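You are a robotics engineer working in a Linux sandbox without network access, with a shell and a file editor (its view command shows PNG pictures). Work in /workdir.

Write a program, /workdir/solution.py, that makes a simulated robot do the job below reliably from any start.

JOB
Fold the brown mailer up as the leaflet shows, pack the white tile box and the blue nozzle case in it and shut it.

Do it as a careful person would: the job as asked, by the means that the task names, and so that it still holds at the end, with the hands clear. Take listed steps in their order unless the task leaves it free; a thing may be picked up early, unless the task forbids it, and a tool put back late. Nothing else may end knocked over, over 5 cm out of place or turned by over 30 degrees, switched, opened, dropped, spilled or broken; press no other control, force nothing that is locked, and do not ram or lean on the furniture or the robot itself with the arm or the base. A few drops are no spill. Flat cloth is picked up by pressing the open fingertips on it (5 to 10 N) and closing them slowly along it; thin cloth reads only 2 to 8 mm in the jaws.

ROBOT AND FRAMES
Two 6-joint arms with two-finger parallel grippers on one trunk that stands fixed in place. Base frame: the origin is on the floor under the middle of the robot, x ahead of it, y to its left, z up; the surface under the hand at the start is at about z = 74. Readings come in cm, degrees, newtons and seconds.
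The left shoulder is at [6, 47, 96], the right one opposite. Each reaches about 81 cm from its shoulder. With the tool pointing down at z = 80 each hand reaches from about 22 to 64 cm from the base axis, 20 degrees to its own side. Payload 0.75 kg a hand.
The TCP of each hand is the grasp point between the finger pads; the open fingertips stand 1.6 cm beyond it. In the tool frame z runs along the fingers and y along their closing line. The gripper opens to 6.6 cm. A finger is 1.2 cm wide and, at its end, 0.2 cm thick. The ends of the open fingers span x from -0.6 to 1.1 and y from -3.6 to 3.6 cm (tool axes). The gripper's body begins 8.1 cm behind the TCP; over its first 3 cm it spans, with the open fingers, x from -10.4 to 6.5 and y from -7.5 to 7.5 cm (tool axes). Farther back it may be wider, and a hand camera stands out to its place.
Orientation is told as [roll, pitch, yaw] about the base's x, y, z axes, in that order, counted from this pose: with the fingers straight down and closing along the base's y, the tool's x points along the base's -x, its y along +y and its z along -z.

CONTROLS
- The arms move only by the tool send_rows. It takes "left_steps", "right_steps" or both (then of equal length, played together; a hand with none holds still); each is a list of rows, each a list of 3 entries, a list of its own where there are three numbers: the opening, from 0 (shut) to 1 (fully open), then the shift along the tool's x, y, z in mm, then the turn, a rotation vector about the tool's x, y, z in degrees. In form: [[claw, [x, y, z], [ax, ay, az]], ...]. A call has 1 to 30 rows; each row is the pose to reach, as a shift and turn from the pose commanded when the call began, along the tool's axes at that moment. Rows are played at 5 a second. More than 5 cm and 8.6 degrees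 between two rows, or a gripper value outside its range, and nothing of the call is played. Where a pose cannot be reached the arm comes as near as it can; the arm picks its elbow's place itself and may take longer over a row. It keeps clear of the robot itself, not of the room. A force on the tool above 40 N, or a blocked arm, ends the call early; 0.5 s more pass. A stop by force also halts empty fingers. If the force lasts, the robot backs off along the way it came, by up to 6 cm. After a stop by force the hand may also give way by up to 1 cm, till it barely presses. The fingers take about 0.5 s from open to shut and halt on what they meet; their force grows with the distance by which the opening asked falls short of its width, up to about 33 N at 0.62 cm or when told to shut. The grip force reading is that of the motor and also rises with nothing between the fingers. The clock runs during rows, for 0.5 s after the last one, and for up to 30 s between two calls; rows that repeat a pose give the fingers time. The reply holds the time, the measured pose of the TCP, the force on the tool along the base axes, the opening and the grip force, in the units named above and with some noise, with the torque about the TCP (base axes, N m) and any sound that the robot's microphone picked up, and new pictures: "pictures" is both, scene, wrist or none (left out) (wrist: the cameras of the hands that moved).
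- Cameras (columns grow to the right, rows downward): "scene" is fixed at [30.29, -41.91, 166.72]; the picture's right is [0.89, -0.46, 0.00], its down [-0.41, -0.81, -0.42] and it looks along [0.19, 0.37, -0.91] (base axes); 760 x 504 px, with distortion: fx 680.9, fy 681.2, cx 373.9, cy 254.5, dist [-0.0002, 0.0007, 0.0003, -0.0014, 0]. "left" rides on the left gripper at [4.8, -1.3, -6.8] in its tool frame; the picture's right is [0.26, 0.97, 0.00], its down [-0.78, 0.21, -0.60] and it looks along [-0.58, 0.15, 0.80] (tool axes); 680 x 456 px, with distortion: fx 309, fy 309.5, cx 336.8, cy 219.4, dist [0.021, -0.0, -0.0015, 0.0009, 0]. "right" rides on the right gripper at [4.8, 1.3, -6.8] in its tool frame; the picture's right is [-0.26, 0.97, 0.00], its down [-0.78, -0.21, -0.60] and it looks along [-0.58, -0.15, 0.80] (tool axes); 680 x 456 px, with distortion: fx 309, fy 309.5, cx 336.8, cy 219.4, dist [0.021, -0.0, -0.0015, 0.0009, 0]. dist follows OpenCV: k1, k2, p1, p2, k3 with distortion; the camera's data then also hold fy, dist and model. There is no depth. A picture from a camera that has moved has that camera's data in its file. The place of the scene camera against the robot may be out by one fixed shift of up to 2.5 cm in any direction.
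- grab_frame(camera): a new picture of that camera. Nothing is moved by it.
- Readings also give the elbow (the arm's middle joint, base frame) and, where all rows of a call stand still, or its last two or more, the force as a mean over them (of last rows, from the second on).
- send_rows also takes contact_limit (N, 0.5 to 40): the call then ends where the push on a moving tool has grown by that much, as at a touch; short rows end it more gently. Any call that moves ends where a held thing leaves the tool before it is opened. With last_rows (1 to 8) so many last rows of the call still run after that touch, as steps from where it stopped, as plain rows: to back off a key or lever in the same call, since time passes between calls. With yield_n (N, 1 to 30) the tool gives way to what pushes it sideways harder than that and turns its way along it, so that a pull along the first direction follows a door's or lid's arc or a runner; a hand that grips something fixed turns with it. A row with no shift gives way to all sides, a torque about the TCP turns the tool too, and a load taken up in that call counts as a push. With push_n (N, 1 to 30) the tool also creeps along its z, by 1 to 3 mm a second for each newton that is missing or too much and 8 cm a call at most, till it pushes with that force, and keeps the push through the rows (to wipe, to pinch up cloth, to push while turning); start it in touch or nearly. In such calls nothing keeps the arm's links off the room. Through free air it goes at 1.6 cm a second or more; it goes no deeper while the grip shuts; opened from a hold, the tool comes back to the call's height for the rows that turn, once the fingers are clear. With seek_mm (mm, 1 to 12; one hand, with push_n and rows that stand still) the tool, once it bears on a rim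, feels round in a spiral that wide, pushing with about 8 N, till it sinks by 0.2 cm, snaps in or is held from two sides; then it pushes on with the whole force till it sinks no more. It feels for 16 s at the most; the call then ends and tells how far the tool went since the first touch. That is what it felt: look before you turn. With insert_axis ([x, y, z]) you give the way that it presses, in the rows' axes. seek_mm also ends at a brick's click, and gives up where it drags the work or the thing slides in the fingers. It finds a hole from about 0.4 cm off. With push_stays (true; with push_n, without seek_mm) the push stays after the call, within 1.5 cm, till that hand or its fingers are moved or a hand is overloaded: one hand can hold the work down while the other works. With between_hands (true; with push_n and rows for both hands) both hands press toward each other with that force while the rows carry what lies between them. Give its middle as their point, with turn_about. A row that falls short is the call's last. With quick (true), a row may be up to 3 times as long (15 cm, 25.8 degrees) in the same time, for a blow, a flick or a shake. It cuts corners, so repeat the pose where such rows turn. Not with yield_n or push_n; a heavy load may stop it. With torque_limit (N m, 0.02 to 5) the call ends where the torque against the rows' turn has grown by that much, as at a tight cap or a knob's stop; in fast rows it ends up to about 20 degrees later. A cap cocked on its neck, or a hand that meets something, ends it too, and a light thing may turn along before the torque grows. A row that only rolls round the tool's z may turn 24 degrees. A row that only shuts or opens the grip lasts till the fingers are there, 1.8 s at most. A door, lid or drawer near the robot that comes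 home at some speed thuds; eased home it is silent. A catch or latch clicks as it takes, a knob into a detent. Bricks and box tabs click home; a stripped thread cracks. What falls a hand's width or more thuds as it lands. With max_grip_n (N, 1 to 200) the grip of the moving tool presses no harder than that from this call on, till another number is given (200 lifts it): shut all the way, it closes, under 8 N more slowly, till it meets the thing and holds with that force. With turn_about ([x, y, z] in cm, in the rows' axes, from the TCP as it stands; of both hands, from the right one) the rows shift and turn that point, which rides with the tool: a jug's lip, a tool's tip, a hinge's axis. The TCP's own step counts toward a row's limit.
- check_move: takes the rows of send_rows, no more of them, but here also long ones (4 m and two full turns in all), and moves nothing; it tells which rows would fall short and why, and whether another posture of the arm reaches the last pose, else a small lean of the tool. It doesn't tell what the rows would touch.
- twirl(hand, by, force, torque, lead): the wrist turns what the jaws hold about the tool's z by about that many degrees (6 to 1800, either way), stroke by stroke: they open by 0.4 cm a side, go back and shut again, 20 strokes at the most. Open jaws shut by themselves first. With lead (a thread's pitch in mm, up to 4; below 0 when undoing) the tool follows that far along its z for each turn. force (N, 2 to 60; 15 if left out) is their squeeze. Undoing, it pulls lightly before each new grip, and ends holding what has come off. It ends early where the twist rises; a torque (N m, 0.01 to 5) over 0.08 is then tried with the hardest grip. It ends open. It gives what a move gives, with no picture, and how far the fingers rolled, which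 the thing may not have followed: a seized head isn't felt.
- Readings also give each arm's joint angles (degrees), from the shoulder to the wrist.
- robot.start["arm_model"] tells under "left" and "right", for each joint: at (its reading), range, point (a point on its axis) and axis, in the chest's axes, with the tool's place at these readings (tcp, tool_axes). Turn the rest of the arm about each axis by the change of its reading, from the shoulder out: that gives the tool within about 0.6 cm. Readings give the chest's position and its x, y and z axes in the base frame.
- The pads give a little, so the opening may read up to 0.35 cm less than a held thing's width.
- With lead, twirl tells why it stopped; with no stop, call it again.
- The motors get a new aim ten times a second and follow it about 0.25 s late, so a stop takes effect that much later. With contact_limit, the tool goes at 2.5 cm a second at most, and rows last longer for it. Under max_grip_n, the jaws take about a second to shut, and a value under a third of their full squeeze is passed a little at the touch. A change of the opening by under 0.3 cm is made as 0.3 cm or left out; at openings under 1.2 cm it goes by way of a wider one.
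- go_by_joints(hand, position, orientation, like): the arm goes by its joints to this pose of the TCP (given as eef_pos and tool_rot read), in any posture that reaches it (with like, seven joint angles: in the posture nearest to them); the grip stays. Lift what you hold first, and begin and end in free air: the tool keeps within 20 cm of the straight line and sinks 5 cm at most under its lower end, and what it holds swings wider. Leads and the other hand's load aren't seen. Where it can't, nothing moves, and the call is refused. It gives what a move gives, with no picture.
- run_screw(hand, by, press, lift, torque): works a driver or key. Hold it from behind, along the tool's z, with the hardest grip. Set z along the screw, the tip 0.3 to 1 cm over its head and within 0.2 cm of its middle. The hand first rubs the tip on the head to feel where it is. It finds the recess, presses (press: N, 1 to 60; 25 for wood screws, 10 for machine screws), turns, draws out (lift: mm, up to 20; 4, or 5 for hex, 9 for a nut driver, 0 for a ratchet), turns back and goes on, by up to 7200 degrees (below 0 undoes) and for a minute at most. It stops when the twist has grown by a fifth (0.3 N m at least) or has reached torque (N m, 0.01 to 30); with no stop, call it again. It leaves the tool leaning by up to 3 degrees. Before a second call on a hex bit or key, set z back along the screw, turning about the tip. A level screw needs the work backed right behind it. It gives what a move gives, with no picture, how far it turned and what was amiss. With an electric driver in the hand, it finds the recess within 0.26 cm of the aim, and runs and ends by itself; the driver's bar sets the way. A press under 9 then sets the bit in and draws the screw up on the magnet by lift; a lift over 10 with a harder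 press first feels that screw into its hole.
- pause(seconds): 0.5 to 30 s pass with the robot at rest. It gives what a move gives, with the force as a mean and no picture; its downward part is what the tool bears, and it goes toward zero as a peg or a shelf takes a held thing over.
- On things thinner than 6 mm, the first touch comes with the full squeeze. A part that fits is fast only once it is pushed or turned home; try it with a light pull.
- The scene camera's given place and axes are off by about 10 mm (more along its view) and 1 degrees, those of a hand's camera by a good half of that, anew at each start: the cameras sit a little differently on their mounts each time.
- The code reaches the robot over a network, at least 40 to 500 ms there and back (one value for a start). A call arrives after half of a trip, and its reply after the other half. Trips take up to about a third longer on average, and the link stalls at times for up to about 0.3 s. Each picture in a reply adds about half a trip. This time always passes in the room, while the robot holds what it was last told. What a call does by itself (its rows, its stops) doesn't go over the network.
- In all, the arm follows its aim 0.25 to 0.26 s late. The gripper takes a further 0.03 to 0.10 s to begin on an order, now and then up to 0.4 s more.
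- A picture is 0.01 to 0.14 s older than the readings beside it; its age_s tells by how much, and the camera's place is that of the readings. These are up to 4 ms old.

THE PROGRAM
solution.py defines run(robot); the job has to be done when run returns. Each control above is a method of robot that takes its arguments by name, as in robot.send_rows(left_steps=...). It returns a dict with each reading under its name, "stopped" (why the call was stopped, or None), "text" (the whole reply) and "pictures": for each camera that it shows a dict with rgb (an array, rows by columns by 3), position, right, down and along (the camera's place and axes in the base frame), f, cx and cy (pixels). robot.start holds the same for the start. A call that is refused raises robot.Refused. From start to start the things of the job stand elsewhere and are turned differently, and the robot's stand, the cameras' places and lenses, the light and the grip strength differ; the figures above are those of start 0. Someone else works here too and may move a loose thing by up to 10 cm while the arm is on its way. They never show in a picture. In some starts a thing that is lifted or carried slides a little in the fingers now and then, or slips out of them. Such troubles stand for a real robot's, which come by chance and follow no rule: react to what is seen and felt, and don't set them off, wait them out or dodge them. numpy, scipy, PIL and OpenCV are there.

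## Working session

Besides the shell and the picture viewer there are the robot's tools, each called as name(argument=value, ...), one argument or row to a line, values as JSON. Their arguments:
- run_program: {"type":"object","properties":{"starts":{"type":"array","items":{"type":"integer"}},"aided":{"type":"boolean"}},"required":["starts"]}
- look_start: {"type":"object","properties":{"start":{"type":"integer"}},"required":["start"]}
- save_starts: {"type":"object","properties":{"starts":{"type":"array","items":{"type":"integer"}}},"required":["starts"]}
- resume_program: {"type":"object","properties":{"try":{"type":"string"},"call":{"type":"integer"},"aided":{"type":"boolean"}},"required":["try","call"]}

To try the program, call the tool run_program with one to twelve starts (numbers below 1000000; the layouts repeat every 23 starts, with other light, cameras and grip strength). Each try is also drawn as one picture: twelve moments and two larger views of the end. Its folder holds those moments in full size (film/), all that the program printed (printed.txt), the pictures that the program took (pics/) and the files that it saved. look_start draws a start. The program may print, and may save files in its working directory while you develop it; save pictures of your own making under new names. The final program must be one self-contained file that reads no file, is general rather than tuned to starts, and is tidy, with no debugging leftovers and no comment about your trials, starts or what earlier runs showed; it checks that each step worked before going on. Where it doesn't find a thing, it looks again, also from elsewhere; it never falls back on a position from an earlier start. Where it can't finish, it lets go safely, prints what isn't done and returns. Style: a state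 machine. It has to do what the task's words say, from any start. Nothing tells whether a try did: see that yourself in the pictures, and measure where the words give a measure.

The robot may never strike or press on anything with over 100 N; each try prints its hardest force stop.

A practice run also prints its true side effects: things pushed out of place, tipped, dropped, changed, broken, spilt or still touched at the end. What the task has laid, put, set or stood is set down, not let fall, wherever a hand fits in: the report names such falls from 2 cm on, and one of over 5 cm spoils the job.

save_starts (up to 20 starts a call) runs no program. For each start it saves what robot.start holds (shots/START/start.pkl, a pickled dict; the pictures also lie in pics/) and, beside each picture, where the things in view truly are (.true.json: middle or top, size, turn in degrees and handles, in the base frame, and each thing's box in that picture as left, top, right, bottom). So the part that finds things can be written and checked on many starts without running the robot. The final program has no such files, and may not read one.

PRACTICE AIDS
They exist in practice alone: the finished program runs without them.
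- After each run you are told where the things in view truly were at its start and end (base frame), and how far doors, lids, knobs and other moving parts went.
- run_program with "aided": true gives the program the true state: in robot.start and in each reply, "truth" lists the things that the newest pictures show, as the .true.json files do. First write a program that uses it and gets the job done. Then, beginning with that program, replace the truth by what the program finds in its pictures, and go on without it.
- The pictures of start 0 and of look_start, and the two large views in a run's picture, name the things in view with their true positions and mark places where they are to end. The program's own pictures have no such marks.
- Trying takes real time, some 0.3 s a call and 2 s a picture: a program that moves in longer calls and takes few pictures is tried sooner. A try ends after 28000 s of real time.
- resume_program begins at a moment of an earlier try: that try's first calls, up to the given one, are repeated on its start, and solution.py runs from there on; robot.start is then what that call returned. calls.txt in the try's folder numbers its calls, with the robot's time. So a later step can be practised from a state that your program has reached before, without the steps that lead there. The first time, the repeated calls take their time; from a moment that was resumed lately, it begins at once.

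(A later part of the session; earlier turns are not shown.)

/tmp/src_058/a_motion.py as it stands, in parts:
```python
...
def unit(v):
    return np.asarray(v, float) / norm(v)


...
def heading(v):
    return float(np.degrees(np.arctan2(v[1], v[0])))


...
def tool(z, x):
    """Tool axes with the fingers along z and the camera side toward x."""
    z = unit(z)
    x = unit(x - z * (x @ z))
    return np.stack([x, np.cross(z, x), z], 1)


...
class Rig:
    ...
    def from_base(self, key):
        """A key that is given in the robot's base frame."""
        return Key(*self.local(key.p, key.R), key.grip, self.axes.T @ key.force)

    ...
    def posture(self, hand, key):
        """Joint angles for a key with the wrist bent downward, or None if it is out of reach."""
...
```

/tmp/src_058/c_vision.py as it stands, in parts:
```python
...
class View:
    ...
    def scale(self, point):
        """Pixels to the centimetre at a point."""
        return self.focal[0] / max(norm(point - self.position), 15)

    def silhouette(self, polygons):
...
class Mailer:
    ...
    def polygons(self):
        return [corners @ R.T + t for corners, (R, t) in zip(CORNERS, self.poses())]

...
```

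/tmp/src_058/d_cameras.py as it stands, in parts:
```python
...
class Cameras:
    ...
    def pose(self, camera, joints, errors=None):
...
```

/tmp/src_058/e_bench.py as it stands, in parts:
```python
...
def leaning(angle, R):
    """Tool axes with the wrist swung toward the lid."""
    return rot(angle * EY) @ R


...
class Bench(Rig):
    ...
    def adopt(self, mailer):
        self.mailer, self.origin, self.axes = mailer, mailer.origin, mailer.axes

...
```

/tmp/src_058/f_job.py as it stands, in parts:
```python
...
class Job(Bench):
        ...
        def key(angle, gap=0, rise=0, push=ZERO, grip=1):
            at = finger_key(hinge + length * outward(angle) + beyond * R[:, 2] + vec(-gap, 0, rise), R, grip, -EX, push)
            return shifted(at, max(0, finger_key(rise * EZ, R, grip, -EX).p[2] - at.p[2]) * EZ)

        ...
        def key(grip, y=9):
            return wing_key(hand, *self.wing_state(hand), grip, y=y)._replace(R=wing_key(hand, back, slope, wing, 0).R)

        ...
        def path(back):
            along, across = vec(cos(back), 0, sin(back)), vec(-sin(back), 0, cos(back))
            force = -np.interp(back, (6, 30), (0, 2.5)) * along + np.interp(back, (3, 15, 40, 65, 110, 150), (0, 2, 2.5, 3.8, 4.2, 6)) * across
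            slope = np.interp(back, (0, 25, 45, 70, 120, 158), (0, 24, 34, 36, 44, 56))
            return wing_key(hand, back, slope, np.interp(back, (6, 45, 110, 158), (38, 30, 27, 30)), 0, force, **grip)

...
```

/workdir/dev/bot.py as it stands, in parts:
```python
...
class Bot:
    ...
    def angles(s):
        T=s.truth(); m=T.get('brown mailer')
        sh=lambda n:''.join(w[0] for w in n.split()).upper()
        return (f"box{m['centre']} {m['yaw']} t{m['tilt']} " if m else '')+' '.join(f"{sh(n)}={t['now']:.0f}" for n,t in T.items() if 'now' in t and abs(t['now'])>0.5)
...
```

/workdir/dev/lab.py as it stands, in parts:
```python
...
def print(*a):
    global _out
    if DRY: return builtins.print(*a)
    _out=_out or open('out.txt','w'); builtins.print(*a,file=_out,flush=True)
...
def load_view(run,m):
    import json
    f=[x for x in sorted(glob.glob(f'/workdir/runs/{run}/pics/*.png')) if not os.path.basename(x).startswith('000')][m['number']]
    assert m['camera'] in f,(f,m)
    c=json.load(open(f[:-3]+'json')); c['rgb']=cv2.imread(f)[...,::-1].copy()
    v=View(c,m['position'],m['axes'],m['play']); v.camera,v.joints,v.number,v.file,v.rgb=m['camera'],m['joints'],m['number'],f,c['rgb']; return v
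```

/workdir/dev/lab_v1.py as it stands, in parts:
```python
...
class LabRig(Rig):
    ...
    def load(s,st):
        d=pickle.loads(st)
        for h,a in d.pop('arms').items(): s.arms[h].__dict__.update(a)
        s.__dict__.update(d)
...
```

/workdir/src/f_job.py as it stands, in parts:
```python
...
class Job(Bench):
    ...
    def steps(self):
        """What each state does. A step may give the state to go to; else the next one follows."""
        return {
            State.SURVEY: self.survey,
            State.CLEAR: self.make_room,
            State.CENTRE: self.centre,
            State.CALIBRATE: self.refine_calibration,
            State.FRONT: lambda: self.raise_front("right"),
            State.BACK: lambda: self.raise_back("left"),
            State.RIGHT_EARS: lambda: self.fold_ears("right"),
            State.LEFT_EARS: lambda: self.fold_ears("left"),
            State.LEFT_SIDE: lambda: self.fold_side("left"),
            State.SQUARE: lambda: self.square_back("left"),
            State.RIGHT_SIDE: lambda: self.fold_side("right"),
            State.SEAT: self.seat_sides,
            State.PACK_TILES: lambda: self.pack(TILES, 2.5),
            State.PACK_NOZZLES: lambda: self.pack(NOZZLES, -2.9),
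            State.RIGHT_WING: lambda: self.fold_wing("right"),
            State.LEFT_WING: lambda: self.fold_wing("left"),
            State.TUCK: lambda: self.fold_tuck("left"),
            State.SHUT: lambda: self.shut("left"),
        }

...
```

```bash
cd /workdir; for s in 2 7 9; do echo start $s; awk '/^== SQUARE/{n++} /^== RIGHT_SIDE/{exit} n>=1' runs/058_start$s/out.txt | grep -v 'withdraw\|Could\|take_wing:30\|seat' | sed 's/l[PIO]=[0-9?]* //g; s/r[FB]E=[0-9?]* //g; s/|r\[[^|]*|/|/; s/square_back//' | cut -c1-150| tail -n +16; done; for d in runs/058_*; do echo $d $(grep 'LOOK.*square_back' $d/out.txt | grep -o ' B=[0-9/]*' | tr -d '\n'); done
```

```text
start 2
LOOK #235 p64 :540 l err[1. 0.] 0 mis[0, 0] F=91/90 B=74/74 L=-42 lW=16/17 rFE=85/91! rBE=66/63 (0.5s)
 #238 412s pinch:142<take_wing:310 |l[9.1 8.8 8.6] d[-0.1 -0.1  0.1] F[0 0 1] w0.2 |err[1. 0.] 0 tilt1 F=90 B=74 L=-42 lW=21
 #239 413s :527 |err[1. 0.] 0 tilt1 F=90 B=74 L=-42 lW=21
 #240 415s :532 |l[9.2 8.9 8.3] d[0.3 0.1 0.3] F[-6  4  6] w0.2 |err[1. 0.] 0 tilt3 F=91 B=74 L=-56 lW=21
 #241 416s :532 |l[9.3 8.9 8.1] d[-0.1  0.1  0.1] F[-5  5  6] w0.2 |err[1. 0.] 0 tilt1 F=91 B=74 L=-56 lW=21
 #242 418s :532 |l[8.9 9.2 8.3] d[0.1 0.4 0.2] F[16 -4 -1] w0.2 |err[ 1.2 -0.1] -1 tilt2 F=91 B=75 L=-55 lW=21
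 #243 419s :532 |l[8.4 9.4 8.4] d[0.3 0.6 0.3] F[16 -2 -1] w0.2 |err[ 1.3 -0.2] -2 tilt2 F=91 B=75 L=-55 lW=20
 #244 420s :532 |l[8.2 9.6 8.4] d[0.5 0.8 0.3] F[18 -1  0] w0.2 |err[ 1.4 -0.2] -3 tilt3 F=91 B=75 L=-55 lW=20
 #245 422s :532 |l[7.9 9.8 8.5] d[0.2 0.9 0.3] F[18  2  0] w0.2 |err[ 1.5 -0.3] -4 tilt2 F=91 B=75 L=-53 lW=20
  !! 246 ['stopped in row 4 (left hand): the arm was blocked; the commanded pose is now the measured one']
 #246 423s :532 |l[ 7.3 10.   8.3] d[-0.4  1.2  0.2] F[ 4 -1  0] w0.2 |err[ 1.6 -0.3] -6 F=90 B=76 L=-46 lW=18
TROUBLE a move was cut short (stopped in row 4 (left hand): the arm was blocked; the commanded pose is now the measured one) at ['<lambda>:61', ':532'
 #251 434s inspect:131<let_go:100 |l[ 3.  14.3 19.1] d[0.1 0.2 0.1] F[-1  0 -6] w6.6 |err[ 1.2 -0.1] -4 F=90? B=76? L=-47 lW=17
LOOK #254 p66 inspect:132<let_go:100 lr err[1.1 0. ] -0 mis[0, 0, 0] F=90 B=76 L=-48/-47 lW=18/17 lP=90/78! lI=90/101! rFE=96/91 rBE=63/63 (1.5s)
== SQUARE #254 434s 21:33 F=90? B=76? L=-47 lW=17
 #255 441s take_wall:173<:520 |err[1.1 0. ] -0 F=90 B=76 L=-47 lW=17
LOOK #256 p69 take_wall:174<:520  err[1.  0.1] -0 mis[0] F=90/90 B=76/76 L=-47/-47 lW=18/17 lP=90/78! lI=90/101! rFE=96/91 rBE=63/63 (0.1s)
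 #257 445s take_wall:176<:520 |err[1.  0.1] -0 F=90 B=76 L=-47? lW=17
 #258 447s pinch:142<pinch_wall:162 |err[1.2 0.1] -0 F=90 B=76 L=-47? lW=17
 #259 448s pinch_wall:163<take_wall:177 |err[1.2 0.1] -0 F=90 B=76 L=-47? lW=17
 #260 449s take_wall:181<:520 |err[1.2 0.1] -0 F=90 B=76 L=-47? lW=17
 #261 451s take_wall:183<:520 |err[ 1.5 -0.6] 5 F=90 B=76 L=-47? lW=17
LOOK #262 p70 take_wall:185<:520  err[1.  0.1] 0 mis[0] F=90/90 B=76/76 L=-48 lW=17/17 lP=90/78! lI=90/101! rFE=96/91 rBE=63/63 (0.1s)
 #265 458s pinch:142<take_wing:310 |l[9.2 8.8 8.3] d[ 0.  -0.  -0.2] F[0 2 0] w0.2 |err[1.  0.1] 0 F=90 B=76 L=-49 lW=22
 #266 459s :527 |err[1.  0.1] 0 F=90 B=76 L=-49 lW=22
 #267 460s :532 |l[9.1 8.9 8.1] d[0.4 0.2 0. ] F[-4  2  4] w0.2 |err[1.1 0. ] -1 tilt1 F=90 B=76 L=-56 lW=22
 #268 462s :532 |l[9.2 9.  7.9] d[-0.2  0.2 -0.1] F[-8  7  8] w0.2 |err[1.1 0. ] -1 F=90 B=77 L=-57 lW=22
 #269 463s :532 |l[8.2 8.9 8. ] d[-0.6  0.1 -0. ] F[10 -1 -1] w0.2 |err[1. 0.] 0 F=90 B=87 L=-68 lW=22
 #270 464s :532 |l[7.7 8.9 8.1] d[-0.4  0.1  0. ] F[13 -4  0] w0.2 |err[1.  0.1] 0 F=91 B=91 L=-70 lW=22
 #271 466s :532 |l[7.4 9.  8.2] d[-0.3  0.3  0.1] F[16 -2  0] w0.2 |err[1.1 0. ] -1 F=91 B=91 L=-69 lW=22
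 #272 467s :532 |l[7.2 9.2 8.3] d[-0.5  0.4  0.2] F[14  1  0] w0.2 |err[ 1.2 -0.1] -2 F=91 B=91 L=-67 lW=22
 #273 468s :532 |l[6.9 9.4 8.3] d[-0.8  0.6  0.2] F[14  3  3] w0.2 |err[ 1.2 -0.1] -3 F=91 B=91 L=-66 lW=22
 #274 471s :534 |l[6.8 8.6 9.5] d[-0.2 -0.1  0.1] F[ 7 -5 -8] w2.68 |err[0.8 0.1] -1 F=89 B=88 L=-45 lW=17
 #275 473s :535 |l[ 5.  14.4 10.7] d[ 0.  -0.   0.2] F[  7  -4 -10] w2.68 |err[0.8 0.1] -1 F=89 B=88 L=-45? lW=17
 #276 476s inspect:131<:537 |l[ 2.8 14.2 19. ] d[-0.1  0.  -0. ] F[ 0  0 -6] w6.6 |err[0.8 0.1] -1 F=89 B=88 L=-45 lW=17
LOOK #278 p71 inspect:132<:537 l err[1.  0.1] -0 mis[0, 0] F=90/89 B=89/88 L=-46/-45 lW=16/17 lP=90/78! lI=90/101! rFE=96/91 rBE=63/63 (0.3s)
start 7
LOOK #287 p80 :540 l err[ 0.5 -0.1] -0 tilt1 mis[0, 0] F=90/90 B=74/74 L=-39 lW=16/16 rFE=90/90 rBE=68/61! (0.4s)
 #290 434s pinch:142<take_wing:310 |l[9.  8.7 8.6] d[ 0.  -0.2 -0.1] F[ 9 -4 -3] w0.2 |err[ 0.5 -0.1] 1 F=90 L=-39 B=74 lW=21
 #291 435s :527 |err[ 0.5 -0.1] 1 F=90 L=-39 B=74 lW=21
 #292 436s :532 |l[9.2 8.8 8.3] d[0.3 0.1 0.3] F[-5  4  5] w0.2 |err[ 0.5 -0.2] -0 tilt2 F=91 L=-56 B=74 lW=21
 #293 438s :532 |l[9.3 8.8 8.1] d[-0.   0.1  0.2] F[-3  4  7] w0.2 |err[ 0.5 -0.2] -0 tilt1 F=91 L=-56 B=74 lW=21
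 #294 439s :532 |l[8.9 9.1 8.3] d[0.2 0.3 0.3] F[14 -5 -1] w0.2 |err[ 0.7 -0.2] -1 tilt2 F=91 L=-55 B=74 lW=21
 #295 440s :532 |l[8.6 9.3 8.4] d[0.4 0.6 0.3] F[15 -2 -1] w0.2 |err[ 0.8 -0.3] -2 tilt2 F=91 L=-54 B=75 lW=21
 #296 441s :532 |l[8.2 9.5 8.4] d[0.5 0.8 0.3] F[15  0 -1] w0.2 |err[ 0.9 -0.4] -3 tilt2 F=91 L=-54 B=75 lW=21
 #297 442s :532 |l[7.9 9.7 8.5] d[0.2 1.  0.4] F[19  1  0] w0.2 |err[ 1.  -0.4] -4 tilt2 F=91 L=-52 B=75 lW=21
  !! 298 ['stopped in row 4 (left hand): the arm was blocked; the commanded pose is now the measured one']
 #298 444s :532 |l[ 7.2 10.   8.3] d[-0.5  1.3  0.2] F[0 0 1] w0.2 |err[ 1.1 -0.5] -6 F=91 L=-47 B=76 lW=19
TROUBLE a move was cut short (stopped in row 4 (left hand): the arm was blocked; the commanded pose is now the measured one) at ['<lambda>:61', ':532'
 #303 454s inspect:131<let_go:100 |l[ 3.  14.2 19.5] d[0.1 0.3 0.3] F[-1  0 -6] w6.6 |err[ 0.6 -0.2] -2 F=90? L=-47 B=76? lW=16
LOOK #306 p82 inspect:132<let_go:100 lr err[ 0.5 -0.2] -1 mis[0, 0, 0] F=91 B=76 L=-47/-47 lW=17/16 lP=90/79! lI=90/100! rFE=100/90! rBE=73/61! (1.9s)
== SQUARE #306 454s 21:34 F=90? L=-47 B=76? lW=16
 #307 461s take_wall:173<:520 |err[ 0.5 -0.2] -1 F=90 L=-47 B=76 lW=16
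LOOK #308 p85 take_wall:174<:520  err[ 0.5 -0.1] -1 mis[0] F=91/90 B=75/76 L=-46/-47 lW=17/16 lP=90/79! lI=90/100! rFE=100/90! rBE=73/61! (0.1s)
 #309 464s take_wall:176<:520 |err[ 0.5 -0.1] -1 F=90 L=-47? B=76 lW=16
 #310 465s pinch:142<pinch_wall:162 |err[ 0.7 -0.1] 0 F=90 L=-47? B=76 lW=16
 #311 466s pinch_wall:163<take_wall:177 |err[ 0.7 -0. ] -1 tilt1 F=90 L=-47? B=76 lW=16
 #314 472s pinch:142<take_wing:310 |l[8.9 8.6 8.3] d[-0.2 -0.3 -0.2] F[-3  3  0] w0.2 |err[ 0.7 -0. ] -1 F=89 L=-48 B=76 lW=21
 #315 473s :527 |err[ 0.7 -0. ] -1 F=89 L=-48 B=76 lW=21
 #316 474s :532 |l[9.1 8.6 7.9] d[0.4 0.  0. ] F[-5  4  5] w0.2 |err[ 0.7 -0. ] -1 F=89 L=-56 B=76 lW=22
 #317 475s :532 |l[9.1 8.6 7.8] d[-0.1  0.   0. ] F[-7  8 10] w0.2 |err[ 0.7 -0. ] -1 F=90 L=-58 B=76 lW=21
 #318 477s :532 |l[8.1 8.5 8.1] d[-0.4 -0.1  0.2] F[8 1 0] w0.2 |err[0.7 0.1] -1 F=90 L=-65 B=85 lW=22
 #319 478s :532 |l[7.5 8.5 8.1] d[-0.4 -0.1  0.1] F[10 -1  1] w0.2 |err[0.7 0.1] -1 F=91 L=-70 B=91 lW=21
 #320 479s :532 |l[7.2 8.7 8.2] d[-0.3  0.1  0.2] F[15 -4  0] w0.2 |err[ 0.8 -0. ] -2 F=91 L=-69 B=91 lW=21
 #321 480s :532 |l[7.  8.8 8.3] d[-0.5  0.2  0.3] F[14  1  0] w0.2 |err[ 0.8 -0. ] -2 F=91 L=-68 B=91 lW=22
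 #322 482s :532 |l[6.7 8.9 8.3] d[-0.8  0.3  0.3] F[14  3  4] w0.2 |err[0.8 0.1] -4 F=91 L=-66 B=91 lW=21
 #323 484s :534 |l[6.9 8.4 9.3] d[-0.  -0.2  0.2] F[ 7 -4 -5] w2.58 |err[0.5 0.3] -2 F=89 L=-48 B=88 lW=16
 #324 486s :535 |l[ 4.9 14.1 10.5] d[-0.1 -0.3 -0. ] F[ 7 -5 -9] w2.58 |err[0.5 0.3] -2 F=89 L=-48? B=88 lW=16
 #325 489s inspect:131<:537 |l[ 2.8 13.8 19.1] d[-0.1 -0.2 -0.1] F[-1  0 -7] w6.6 |err[0.5 0.3] -2 F=89 L=-48? B=88 lW=16
LOOK #327 p86 inspect:132<:537 l err[ 0.5 -0.1] -0 mis[0, 0] F=89/89 B=88/88 L=-48 lW=16/16 lP=90/78! lI=90/101! rFE=100/90! rBE=74/61! (0.3s)
start 9
LOOK #232 p61 :540 l err[-0.3  0.3] 1 mis[0, 0] F=90/90 B=76/76 L=-41 lW=16/17 lP=90/79! lI=90/101! rFE=81/92! rBE=74/65! (0.4s)
 #235 451s pinch:142<take_wing:310 |l[8.9 8.8 8.8] d[ 0.1 -0.1  0.1] F[4 0 0] w0.2 |err[-0.3  0.3] 1 F=90 B=76 L=-41 lW=22
 #236 453s :527 |err[-0.3  0.3] 1 tilt1 F=90 B=76 L=-41 lW=22
 #237 454s :532 |l[9.1 8.9 8.4] d[0.2 0.1 0.3] F[-5  4  5] w0.2 |err[-0.2  0.2] -0 tilt2 F=91 B=76 L=-58 lW=22
 #238 456s :532 |l[8.3 8.6 8.1] d[-0.6 -0.2  0. ] F[-2  6  6] w0.2 |err[-0.4  0.3] 1 F=90 B=89 L=-69 lW=21
 #239 457s :532 |l[7.7 8.8 8.2] d[-0.6  0.1  0.1] F[14 -3 -2] w0.2 |err[-0.2  0.3] -0 F=91 B=91 L=-70 lW=21
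 #240 459s :532 |l[7.5 8.9 8.3] d[-0.4  0.1  0.1] F[15 -3  0] w0.2 |err[-0.2  0.2] -1 F=91 B=91 L=-69 lW=21
 #241 460s :532 |l[7.1 9.1 8.3] d[-0.7  0.3  0.2] F[16 -1  1] w0.21 |err[-0.1  0.2] -2 F=91 B=91 L=-66 lW=21
 #242 462s :532 |l[6.4 9.3 8.4] d[-1.4  0.5  0.2] F[16  7  5] w0.21 |err[-0.4  0.4] -6 F=91 B=91 L=-62 lW=19
 #243 466s :534 |l[6.8 8.7 9.5] d[-0.3 -0.1  0.1] F[ 7 -6 -9] w2.61 |err[-1.   0.7] -2 tilt2 F=89 B=90 L=-48 lW=17
 #244 467s :535 |l[ 4.7 14.3 10.7] d[-0.3 -0.2  0.3] F[  6  -4 -10] w2.61 |err[-1.   0.8] -0 tilt1 F=89 B=90 L=-48? lW=17
 #245 471s inspect:131<:537 |l[ 2.7 14.  19.4] d[-0.2  0.   0.2] F[ 1 -1 -6] w6.6 |err[-1.   0.8] 1 F=89 B=90 L=-48? lW=17
LOOK #247 p63 inspect:132<:537 l err[-0.3  0.2] 1 mis[0, 0] F=89/89 B=90/90 L=-48 lW=16/17 lP=90/78! lI=90/101! rFE=81/92! rBE=74/65! (0.5s)
runs/058_start0 B=90/89
runs/058_start1 B=90/90
runs/058_start12 B=89/89
runs/058_start15 B=89/88
runs/058_start16 B=76/76 B=76/76 B=90/90
runs/058_start17 B=89/89
runs/058_start18 B=90/89
runs/058_start2 B=75/74 B=74/74 B=76/76 B=76/76 B=89/88
runs/058_start21 B=90/90
runs/058_start6 B=76/76 B=76/76 B=90/90
runs/058_start7 B=74/74 B=74/74 B=75/76 B=88/88
runs/058_start9 B=76/76 B=76/76 B=90/90
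```

```bash
cd /workdir; grep '^FIND' runs/058_start15/out.txt | cut -c1-120; awk '/^== PACK_TILES/{n++} /^== PACK_NOZ/{exit} n>=1' runs/058_start15/out.txt | grep -v 'withdraw\|Could' | cut -c1-130 | head -22; python3 - <<'E'
import json,glob
for n in range(23):
    T={}
    for f in glob.glob(f'shots/{n}/pics/*.true.json'):
        j=json.load(open(f)); j=j if isinstance(j,list) else j.get('things',j)
        for t in j: T[t['name']]=t
    print(n,*[f"{k[:5]} {[round(x) for x in T[k]['centre'][:2]]} {T[k]['yaw']:.0f}" for k in('brown mailer','white tile box','blue nozzle case') if k in T],sep=' | ')
E
```

```text
FIND #33 p16-16 tile box [59.89  9.33 74.  ] 71 err[0.69 0.13] -0
FIND #33 p16-16 nozzle case [ 31.76 -29.86  74.  ] 70 err[0.56 0.14] -1
FIND #38 p17-17 tile box [67.88 11.89 74.  ] 70 err[0.68 0.19] -0
FIND #44 p18-18 tile box [67.88 11.89 74.  ] 70 err[0.68 0.19] -0
FIND #44 p18-18 nozzle case [ 31.76 -29.86  74.  ] 70 err[0.56 0.14] -1
FIND #69 p23-25 tile box [67.87 11.89 74.  ] 70 err[0.67 0.19] -0
FIND #69 p23-25 nozzle case [ 31.79 -45.9   74.  ] 25 err[0.59 0.2 ] 0
FIND #421 p103-103 tile box [54.43 19.53 74.  ] 69 err[0.53 0.13] 0
== PACK_TILES #408 720s 21:46 L=-45 B=89? lW=17 F=90?
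 #409 724s slide:236<pull_nearer:248 |l[31.8 12.9  9.3] d[ 0.   0.5 -0.7] F[-16   9   3] w0.0 |err[0.5 0.1] -0 L=-45 B=89 lW=17 F=
 #410 731s slide:237<pull_nearer:248 |l[22.7 18.7  2.3] d[ 3.9 -1.6  0.3] F[12 -7  4] w0.0 |err[0.5 0.1] -0 L=-45 B=89 lW=17 F=90?
  !! 411 ["left hand out of reach, approached as far as the arm can: row 6 (row 6: the arm can't take that pose from this posture;
 #411 733s slide:237<pull_nearer:248 |l[19.6 20.1  2.2] d[ 0.7 -0.2  0.2] F[ 8 -8  2] w0.0 |err[0.5 0.1] -0 L=-45 B=89 lW=17 F=90?
TROUBLE a move was cut short (out of reach) at ['pick:258', 'pull_nearer:248', 'slide:237', 'go:287', 'play:311']
 #416 742s inspect:131<let_go:100 |l[ 2.7 14.7 18.4] d[-0.2  0.6 -0.6] F[-11   6  -1] w6.59 |r[  3.  -13.9  18.8] d[ 0.1  0.1 -0.3
LOOK #419 p100 inspect:132<let_go:100 lr err[0.5 0.1] -0 mis[0, 0, 0] F=90 B=90 L=-46/-45 lW=16/17 (0.7s)
== PACK_TILES #419 742s 21:47 L=-45 B=89? lW=17 F=90?
 #420 746s stand_back:135<find:218 |l[-7.7 34.  25.8] d[ 0.1  0.1 -0.2] F[ 7 -3  2] w6.59 |r[ -9.5 -30.2  26.2] d[ 0.1 -0.1  0.2] 
FIND #421 p103-103 tile box [54.43 19.53 74.  ] 69 err[0.53 0.13] 0
 #422 750s pick:260<carry_in:578 |l[19.6 24.1 11.8] d[-0.2 -0.1 -0.3] F[-16   7   0] w6.59 |err[0.5 0.1] -0 L=-45 B=89 lW=17 F=90?
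SPOT #423 p104-104 pick:262<carry_in:578 tile box [54.48 19.57 74.  ] 69 err[0.58 0.17] 0
 #424 752s pick:268<carry_in:578 |l[18.8 22.1  5.8] d[-0.1 -0.2 -0.3] F[ 3 -1  5] w6.59 |err[0.5 0.1] -0 L=-45 B=89 lW=17 F=90
SPOT #425 p105-105 pick:262<carry_in:578 tile box [54.42 19.59 74.  ] 69 err[0.52 0.19] 0
 #426 754s pick:268<carry_in:578 |l[18.4 21.2  3.3] d[-0.2 -0.3 -0.2] F[1 0 4] w6.59 |err[0.5 0.1] -0 L=-45 B=89 lW=17 F=90
 #427 755s pick:270<carry_in:578 |l[18.4 21.6  3. ] d[-0.2  0.1 -0.6] F[11 -5 -6] w6.59 |err[0.5 0.1] -0 L=-45 B=89 lW=17 F=90
 #428 756s pick:270<carry_in:578 |l[18.5 21.5  3.3] d[-0.1  0.  -0.3] F[16 -6 -6] w6.59 |err[0.5 0.1] -0 L=-45 B=89 lW=17 F=90
 #429 758s pick:270<carry_in:578 |l[18.7 21.4  3.7] d[ 0.1 -0.   0.1] F[ 2 -2 -7] w6.59 |err[0.5 0.1] -0 L=-45 B=89 lW=17 F=90
SPOT #430 p106-106 pick:262<carry_in:578 tile box [54.44 19.59 74.  ] 69 err[0.54 0.19] 0
 #431 760s pick:268<carry_in:578 |l[18.4 20.1  0.9] d[ 0.3 -0.2  0.4] F[-8  5  4] w6.59 |err[0.5 0.1] -0 L=-45 B=89 lW=17 F=90
 #432 763s pick:274<carry_in:578 |l[18.4 19.9  0.7] d[ 0.3 -0.4  0.2] F[ 7 -3  4] w4.45 |err[0.5 0.1] -0 L=-45 B=89 lW=17 F=90
0 | brown [39, -18] -97 | white [44, 12] -64 | blue  [60, -37] -65
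1 | brown [27, 0] -106 | white [28, 29] -115 | blue  [49, -28] -108
2 | brown [36, -19] -79 | white [45, 13] -81 | blue  [58, -42] -77
3 | brown [27, -5] -101 | white [36, 32] -103 | blue  [33, -29] -93
4 | brown [38, -17] -98 | white [50, 11] -98 | blue  [51, -38] -77
5 | brown [30, 24] -93 | white [50, 41] -112 | blue  [42, -12] -131
6 | brown [34, -6] -106 | white [39, 29] -97 | blue  [29, -31] -117
7 | brown [29, -7] -96 | white [41, 14] -46 | blue  [46, -35] -84
8 | brown [28, -3] -73 | white [48, 23] -72 | blue  [40, -26] -125
9 | brown [41, -15] -106 | white [44, 15] -78 | blue  [49, -41] -119
10 | brown [31, -6] -107 | white [27, 23] -43 | blue  [32, -38] -129
11 | brown [32, 5] -94 | white [40, 29] -66 | blue  [42, -24] -121
12 | brown [37, -15] -72 | white [48, 13] -108 | blue  [33, -51] -64
13 | brown [36, -4] -115 | white [42, 24] -64 | blue  [51, -26] -97
14 | brown [30, 5] -65 | white [33, 32] -81 | blue  [43, -24] -113
15 | brown [30, -6] -150 | white [59, 9] -109 | blue  [31, -30] -109
16 | brown [38, -14] -58 | white [43, 9] -92 | blue  [58, -41] -106
17 | brown [36, 5] -79 | white [29, 34] -48 | blue  [42, -28] -122
18 | brown [36, -18] -59 | white [44, 8] -55 | blue  [50, -40] -64
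19 | brown [33, -14] -79 | white [37, 14] -71 | blue  [42, -44] -69
20 | brown [25, 0] -59 | white [46, 22] -73 | blue  [37, -28] -100
21 | brown [39, -26] -75 | white [54, 13] -83 | blue  [50, -39] -85
22 | brown [39, -22] -90 | white [46, 8] -95 | blue  [52, -39] -89
```

```bash
cd /workdir; cat > /tmp/reach.py <<'E'
import sys; sys.path.insert(0,'/workdir/dev')
from lab import *
print=builtins.print
class R: start=pickle.load(open('/workdir/shots/15/start.pkl','rb'))
g=Rig(R)
print(g.arms['left'].limits)
d=unit(vec(62,-35,0))
for lean in (12,22,32,42,52,60):
    o=[]
    for dist in (52,56,60,64,68,70,72,74,76,78,80):
        p=vec(6,47,76)+d*dist
        Rr=rot(heading(d)*EZ)@leaning(-lean,tool(-EZ,-EX))
        qs=[g.posture('left',g.from_base(Key(p+h*EZ,Rr,0))) for h in(0,5,8)]
        o.append(f"{dist}:"+'/'.join('--' if q is None else f'{q[4]:.0f}' for q in qs))
    print(lean,*o)
E
python3 /tmp/reach.py
```

```text
[[-175.  175.]
 [-104.   70.]
 [   2.  178.]
 [-175.  175.]
 [-105.  126.]
 [-175.  175.]]
12 52:41/47/51 56:47/53/57 60:55/61/65 64:68/75/-- 68:--/--/-- 70:--/--/-- 72:--/--/-- 74:--/--/-- 76:--/--/-- 78:--/--/-- 80:--/--/--
22 52:24/31/35 56:30/36/40 60:37/43/47 64:45/51/55 68:--/66/-- 70:--/--/-- 72:--/--/-- 74:--/--/-- 76:--/--/-- 78:--/--/-- 80:--/--/--
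32 52:7/14/19 56:13/19/24 60:19/25/29 64:26/32/35 68:35/40/44 70:41/47/51 72:--/--/-- 74:--/--/-- 76:--/--/-- 78:--/--/-- 80:--/--/--
42 52:--/3/2 56:--/2/7 60:2/8/12 64:8/14/17 68:16/21/25 70:21/25/29 72:26/31/34 74:--/38/42 76:--/--/-- 78:--/--/-- 80:--/--/--
52 52:--/--/-- 56:--/--/-- 60:--/--/-- 64:--/4/0 68:2/3/6 70:2/7/10 72:7/11/14 74:12/16/19 76:--/23/26 78:--/--/-- 80:--/--/--
60 52:--/--/-- 56:--/--/-- 60:--/--/-- 64:--/--/-- 68:--/--/-- 70:--/--/4 72:--/3/0 74:2/2/4 76:--/7/10 78:--/--/17 80:--/--/--
```

```bash
cd /workdir; cat src/d_cameras.py | sed -n 55,170p; cat dev/dry.py | head -70
```

```text
class Cameras:
    """Takes views, and calibrates cameras and arms against the flat blank."""

    def __init__(self, rig):
        pictures = rig.robot.start["pictures"]
        self.rig = rig
        self.scene, self.scene_errors = camera_pose(pictures["scene"]), np.zeros(6)
        self.mounts = {}
        for hand, arm in rig.arms.items():
            (p, R), (position, axes) = arm.chain(arm.measured)[:2], camera_pose(pictures[hand])
            self.mounts[hand] = R.T @ (position - p), R.T @ axes
        self.sightings, self.blanks = [], []

    def pose(self, camera, joints, errors=None):
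        if camera == "scene":
            e = self.scene_errors if errors is None else errors
            return self.scene[0] + e[:3], rot(e[3:]) @ self.scene[1]
        arm, (shift, turn) = self.rig.arms[camera], self.mounts[camera]
        e = arm.errors if errors is None else errors
        p, R = arm.true_tcp(joints, e)
        return p + R @ (shift + e[6:9]), R @ rot(e[9:12]) @ turn

    def view(self, camera):
        picture = self.rig.call("grab_frame", camera=camera)["pictures"][camera]
        joints, play = None, vec(.02, .02, .02, .02, .02, .02)
        if camera != "scene":
            arm, (shift, turn), (position, axes) = self.rig.arms[camera], self.mounts[camera], camera_pose(picture)
            joints = arm.invert(position - axes @ turn.T @ shift, axes @ turn.T, arm.measured)[0]
            play = vec(.1, .1, .1, .3, .3, .3) * (1 + norm(arm.force) / 4)
        view = View(picture, *self.pose(camera, joints), play)
        view.camera, view.joints = camera, joints
        return view

    def key(self, hand, R, target, distance):
        """The key from which a hand's camera sees a point just beyond the fingers."""
        shift, turn = self.mounts[hand]
        return Key(target - distance * R @ turn @ vec(0, -sin(10), cos(10)) + R @ (TIP * EZ - shift), R, 1)

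    def start_series(self, mailer):
        """The sightings that follow are of the blank lying still about here."""
        self.blanks.append(vec(*mailer.origin[:2], mailer.yaw))

    def sight(self, view):
        """Note how a view shows the flat blank. Tells whether it does so well."""
        x, y, yaw = self.blanks[-1]
        blank = Mailer(vec(x, y, TABLE), yaw)
        share = blank.search(view, 7, 6)
        view.play = vec(3, 3, 3, 5, 5, 5)
        change, information = blank.adjust([view], np.full(6, 1e-3))
        view = view.moved(change[-6:])
        if share < .15 or blank.misfit(view) > 5:
            return False
        floor = vec(.05, .05, .05, .15, .15, .15) * (.1 if view.camera == "scene" else 1)
        spread = np.linalg.inv(information)[-6:, -6:] + np.diag(floor ** 2)
        weight = np.linalg.cholesky(np.linalg.inv(spread)).T @ np.kron(np.eye(2), blank.axes)
        self.sightings.append(Sighting(view.camera, view.joints, len(self.blanks) - 1,
                                       blank.axes.T @ (view.position - blank.origin), blank.axes.T @ view.axes, weight))
        return True

    def calibrate(self):
        """Fit the errors of arms and cameras and the blank's poses to all sightings. Gives the blank as it lies."""
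        parts = {"left": slice(0, 18), "right": slice(18, 36), "scene": slice(36, 42)}
        doubt = np.r_[ARM_DOUBT, ARM_DOUBT, SCENE_DOUBT]

        def misses(x):
            rows = []
            for s in self.sightings:
                (p, R), blank = self.pose(s.camera, s.joints, x[parts[s.camera]]), x[42:].reshape(-1, 3)[s.blank]
                back = rot(-blank[2] * EZ)
                miss = s.weight @ np.r_[back @ (p - vec(*blank[:2], TABLE)) - s.position, rotvec(back @ R @ s.axes.T)]
                rows.append(miss)
            return np.array(rows)

        x = np.r_[self.rig.arms["left"].errors, self.rig.arms["right"].errors, self.scene_errors, np.ravel(self.blanks)]
        trust = np.ones((len(self.sightings), 1))
        for _ in range(3):
            x = least_squares(lambda x: np.r_[np.ravel(misses(x) * trust), x[:42] / doubt], x, max_nfev=3).x
            trust = (1 + np.mean(misses(x) ** 2, 1, keepdims=True) / 3) ** -.5
        self.misses = misses(x)
        for hand, arm in self.rig.arms.items():
            arm.errors = x[parts[hand]]
        self.scene_errors, self.blanks = x[parts["scene"]], list(x[42:].reshape(-1, 3))
        return Mailer(vec(*self.blanks[-1][:2], TABLE), self.blanks[-1][2])


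class TableMap:
    """How far points lie from the table's edge and from anything that stands on it, the job's things aside."""

    MIDDLE, REACH, STEP = vec(45, 0), 70, .5

    def __init__(self, scenes, blank, places):
        ground = grid(self.MIDDLE, self.REACH, self.STEP, TABLE)
        bare = scenes[0].at(cv2.dilate(scenes[0].silhouette(blank.polygons()), disc(4)), ground) > .5
        for view in scenes:
            even = cv2.morphologyEx(cv2.GaussianBlur(view.light, (0, 0), .7), cv2.MORPH_GRADIENT, disc(1)) < .05
            bare |= view.at(view.table & even, ground) > .7
        for place in places:
            bare |= np.linalg.norm(ground - place.p, axis=2) < 6
        bare = cv2.medianBlur(bare.astype(np.uint8), 3)
        pieces = cv2.connectedComponents(cv2.morphologyEx(bare, cv2.MORPH_OPEN, disc(2.5 / self.STEP)))[1]
        table = (pieces == pieces[self.cells(blank.origin)]).astype(np.uint8)
        self.distance = self.STEP * (cv2.distanceTransform(table, cv2.DIST_L2, 3) - cv2.distanceTransform(1 - table, cv2.DIST_L2, 3))

    def cells(self, points):
        index = np.round((points[..., :2] - self.MIDDLE + self.REACH) / self.STEP).astype(int)
        return tuple(np.clip(index, 0, round(2 * self.REACH / self.STEP)).T)

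    def __call__(self, points):
        return self.distance[self.cells(points)]
import sys; sys.path.insert(0,'/workdir/dev')
import lab; lab.DRY=True
from lab import *
import geo,json
def truths(i):
    T={}
    for c in('left','right','scene'):
        d=json.load(open(f'/workdir/shots/{i}/pics/000_{c}.true.json')); T.update({t['name']:t for t in d['things']})
    return T
class Fake:
    class Refused(Exception): pass
    def __init__(s,start): s.start=start
class DryCameras(Cameras):
    def view(s,camera):
        g=s.rig; g.t+=.5; g.pictures+=1
        if camera!='scene': return None
        if not hasattr(s,'sv'):
            s.sv=View(g.robot.start['pictures']['scene'],*s.scene,vec(1,1,1.5,1,1,1)); ch,_=g.real.adjust([s.sv],np.full(6,1e-3)); s.sv=s.sv.moved(ch[-6:])
        return s.sv
    def sight(s,v): return True
    def calibrate(s): return s.rig.mailer or s.rig.real
class DryJob(Job):
    def __init__(s,i,verbose=False):
        s.T=truths(i); m=s.T['brown mailer']; s.real=Mailer(vec(*m['centre'][:2],74),wrap(m['yaw']+90)); s.t=0; s.pictures=0; s.verbose=verbose
        s.things={t:Place(vec(*s.T[n]['centre'][:2],74),s.T[n]['yaw']) for t,n in NAMES.items() if n in s.T}; s.low=[]; s.carried=None; s.calls=0; s.said=set()
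        super().__init__(Fake(pickle.load(open(f'/workdir/shots/{i}/start.pkl','rb')))); s.cameras.__class__=DryCameras
    def call(s,control,**k):
        for a in s.arms.values(): a.measured=a.goal.copy(); a.width=max(a.grip*6.6,.3)
        s.calls+=1; s.t+=.8+.2*len(k.get('left_steps') or k.get('right_steps') or []); return {'stopped':None,'text':''}
    def look(s,*hands,**k):
        s.mailer.angles={k:np.float64(v) for k,v in s.mailer.angles.items()}; s.t+=1.5*(1+len(hands)); s.pictures+=1+len(hands); return 0
    def make_room(s):
        if os.environ.get('WP'):
            x,y,a=map(float,os.environ['WP'].split(',')); s.workplace=Mailer(vec(x,y,74),a); s.things={TILES:Place(vec(40,42,74),0),NOZZLES:Place(vec(40,-42,74),0)}; s.places=dict(s.things); return
        return super().make_room()
    def spot_thing(s,thing,*a): s.t+=.5; s.pictures+=1; return s.things.get(thing) if sys._getframe(1).f_code.co_name!='set_down' or len(a[0])==2 else None
    def find(s,*things):
        s.stand_back(*LOOKOUTS[0]); s.places.update({t:s.things[t] for t in things})
    def check_grip(s,*a): pass
    def pick(s,thing):
        s.carried=thing; return super().pick(thing)
    def pull_nearer(s,hand,thing):
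        super().pull_nearer(hand,thing); p=s.origin+s.axes@s.at(hand); p[2]=74; print('   pulled',thing.name,s.things[thing].p,'->',p); s.things[thing]=s.things[thing]._replace(p=p)
    def set_down(s,hand,thing,key):
        p=s.origin+s.axes@(key.p+.45*key.R[:,0]); p[2]=74; new=Place(p,heading(s.axes@key.R[:,0])); 
        if s.state is State.CLEAR: print('   park',thing.name,s.things[thing].p[:2],'->',p[:2],hand)
        s.things[thing]=new; super().set_down(hand,thing,key); s.carried=None
    def latch(s,hand): super().latch(hand); return True
    def play(s,plan,**k):
        travel=sys._getframe(1).f_code.co_name=='travel'; a={SHORT[c]:v for c,v in s.mailer.angles.items()} if s.mailer else {}; worst={}; ap=99
        def bad(n,v): worst[n]=min(round(v,1),worst.get(n,99))
        n=len(next(iter(plan.values())))
        for i in range(n-1,-1,-1 if travel else -3):
            K={h:(*s.local(*s.arms[h].tip(plan[h][i][0])),plan[h][i][1]) if h in plan else s.key(h)[:3] for h in SIDE}
            if norm(K['left'][0]-K['right'][0])<35: ap=min(ap,geo.apart(K['left'],K['right']))
            for h in plan:
                if K[h][0][2]>22: continue
                if travel and a:
                    for m,v in geo.clear(*K[h],h,a,1.0).items(): bad(h[0]+':'+m,v)
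                P=np.vstack(list(geo.cloud(*K[h],h).values())); W=P@s.axes.T+s.origin
                if W[:,0].min()<17.6: bad(h[0]+':trunk',W[:,0].min())
                if s.state.name not in('SURVEY','CLEAR','CENTRE') and not s.carried: s.low.append(P[P[:,2]<3.3][::5])
                for t,pl in s.things.items():
                    if t is s.carried: continue
                    U=(W-pl.p)@rot(pl.yaw*EZ); d=np.linalg.norm(np.maximum(np.abs(U-t.height/2*EZ)-vec(*t[1:])/2,0),axis=1).min()
                    if d<1.2: bad(h[0]+':'+t.name,d)
                for nm,t in s.T.items():
                    if 'leaflet' in nm and 'size' in t and len(t['size'])==3:
                        U=(W-t['centre'])@rot(t['yaw']*EZ); d=np.maximum(np.linalg.norm(np.maximum(np.abs(U)-vec(*t['size'])/2,0),axis=1),U@unit(vec(0,-26.5,19.3))).min()
                        if d<5: bad(h[0]+':leaflet',d)
```

```bash
cd /workdir; cat > /tmp/low.py <<'E'
import sys; sys.path.insert(0,'/workdir/dev')
from lab import *
print=builtins.print
g=pickle.load(open(glob.glob('/workdir/runs/058_start9/ck_*_SHUT.pkl')[0],'rb'))
R=pickle.load(open('/workdir/runs/058_start9/records.pkl','rb')); r=[r for r in R if r['n']==463][0]
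v=load_view('058_start9',r['views'][1]); m=copy.deepcopy(r['seen']); g.adopt(m)
for ang in((40,52,-90),(40,40,-90),(40,32,-90),(30,25,-90),(0,60,0),(0,68,0),(0,55,-30),(15,50,-45),(20,45,-60)):
    k=g.cameras.key('left',aim('left',*ang),vec(0,2,5),29); q=g.posture('left',k)
    if q is None: print(ang,'no'); continue
    v.position,v.axes=g.cameras.pose('left',q)
    o=[]
    for L in(91,86,82,78,70):
        m.angles['lid']=L; o.append(v.silhouette(m.polygons()).sum()/v.scale(m.origin)**2)
    print(ang,q.round(0),'tip',k.p.round(0),'cam',(v.position-m.origin).round(0),np.round(np.array(o)-o[0],1))
E
python3 /tmp/low.py
```

```text
(40, 52, -90) [ 34.  24.  84.  33.  79. -20.] tip [-0. 14. 20.] cam [-0. 20. 27.] [ 0.   0.   0.5  2.3 14.3]
(40, 40, -90) [ 26.  31.  84.  42.  84. -31.] tip [ 2. 16. 18.] cam [ 2. 23. 24.] [ 0.   0.3  2.3  6.5 13.3]
(40, 32, -90) [ 22.  37.  83.  47.  88. -37.] tip [ 3. 18. 16.] cam [ 4. 25. 21.] [ 0.   1.   5.5  9.9 19.4]
(30, 25, -90) [ 19.  33.  99.  57.  81. -45.] tip [ 1. 19. 14.] cam [ 1. 27. 19.] [ 0.   0.4  3.4  7.2 14.1]
(0, 60, 0) [ 36.   7. 115.  30.  44. -80.] tip [-2. 18. 16.] cam [-2. 25. 21.] [ 0.   0.1  1.8  4.9 15.3]
(0, 68, 0) [ 42.   9. 106.  16.  51. -63.] tip [-2. 16. 18.] cam [-3. 23. 24.] [ 0.   0.   1.   4.8 15.6]
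(0, 55, -30) [ 39.   3. 123.  40.  39. -57.] tip [-6. 17. 16.] cam [-8. 24. 21.] [ 0.   0.1  1.8  3.8 10.8]
(15, 50, -45) [ 30.  12. 115.  44.  54. -64.] tip [-3. 18. 16.] cam [-4. 25. 20.] [ 0.   0.   3.   8.1 16.1]
(20, 45, -60) [ 28.  15. 112.  48.  60. -57.] tip [-3. 18. 16.] cam [-4. 25. 20.] [ 0.   0.   2.7  8.2 16.9]
```

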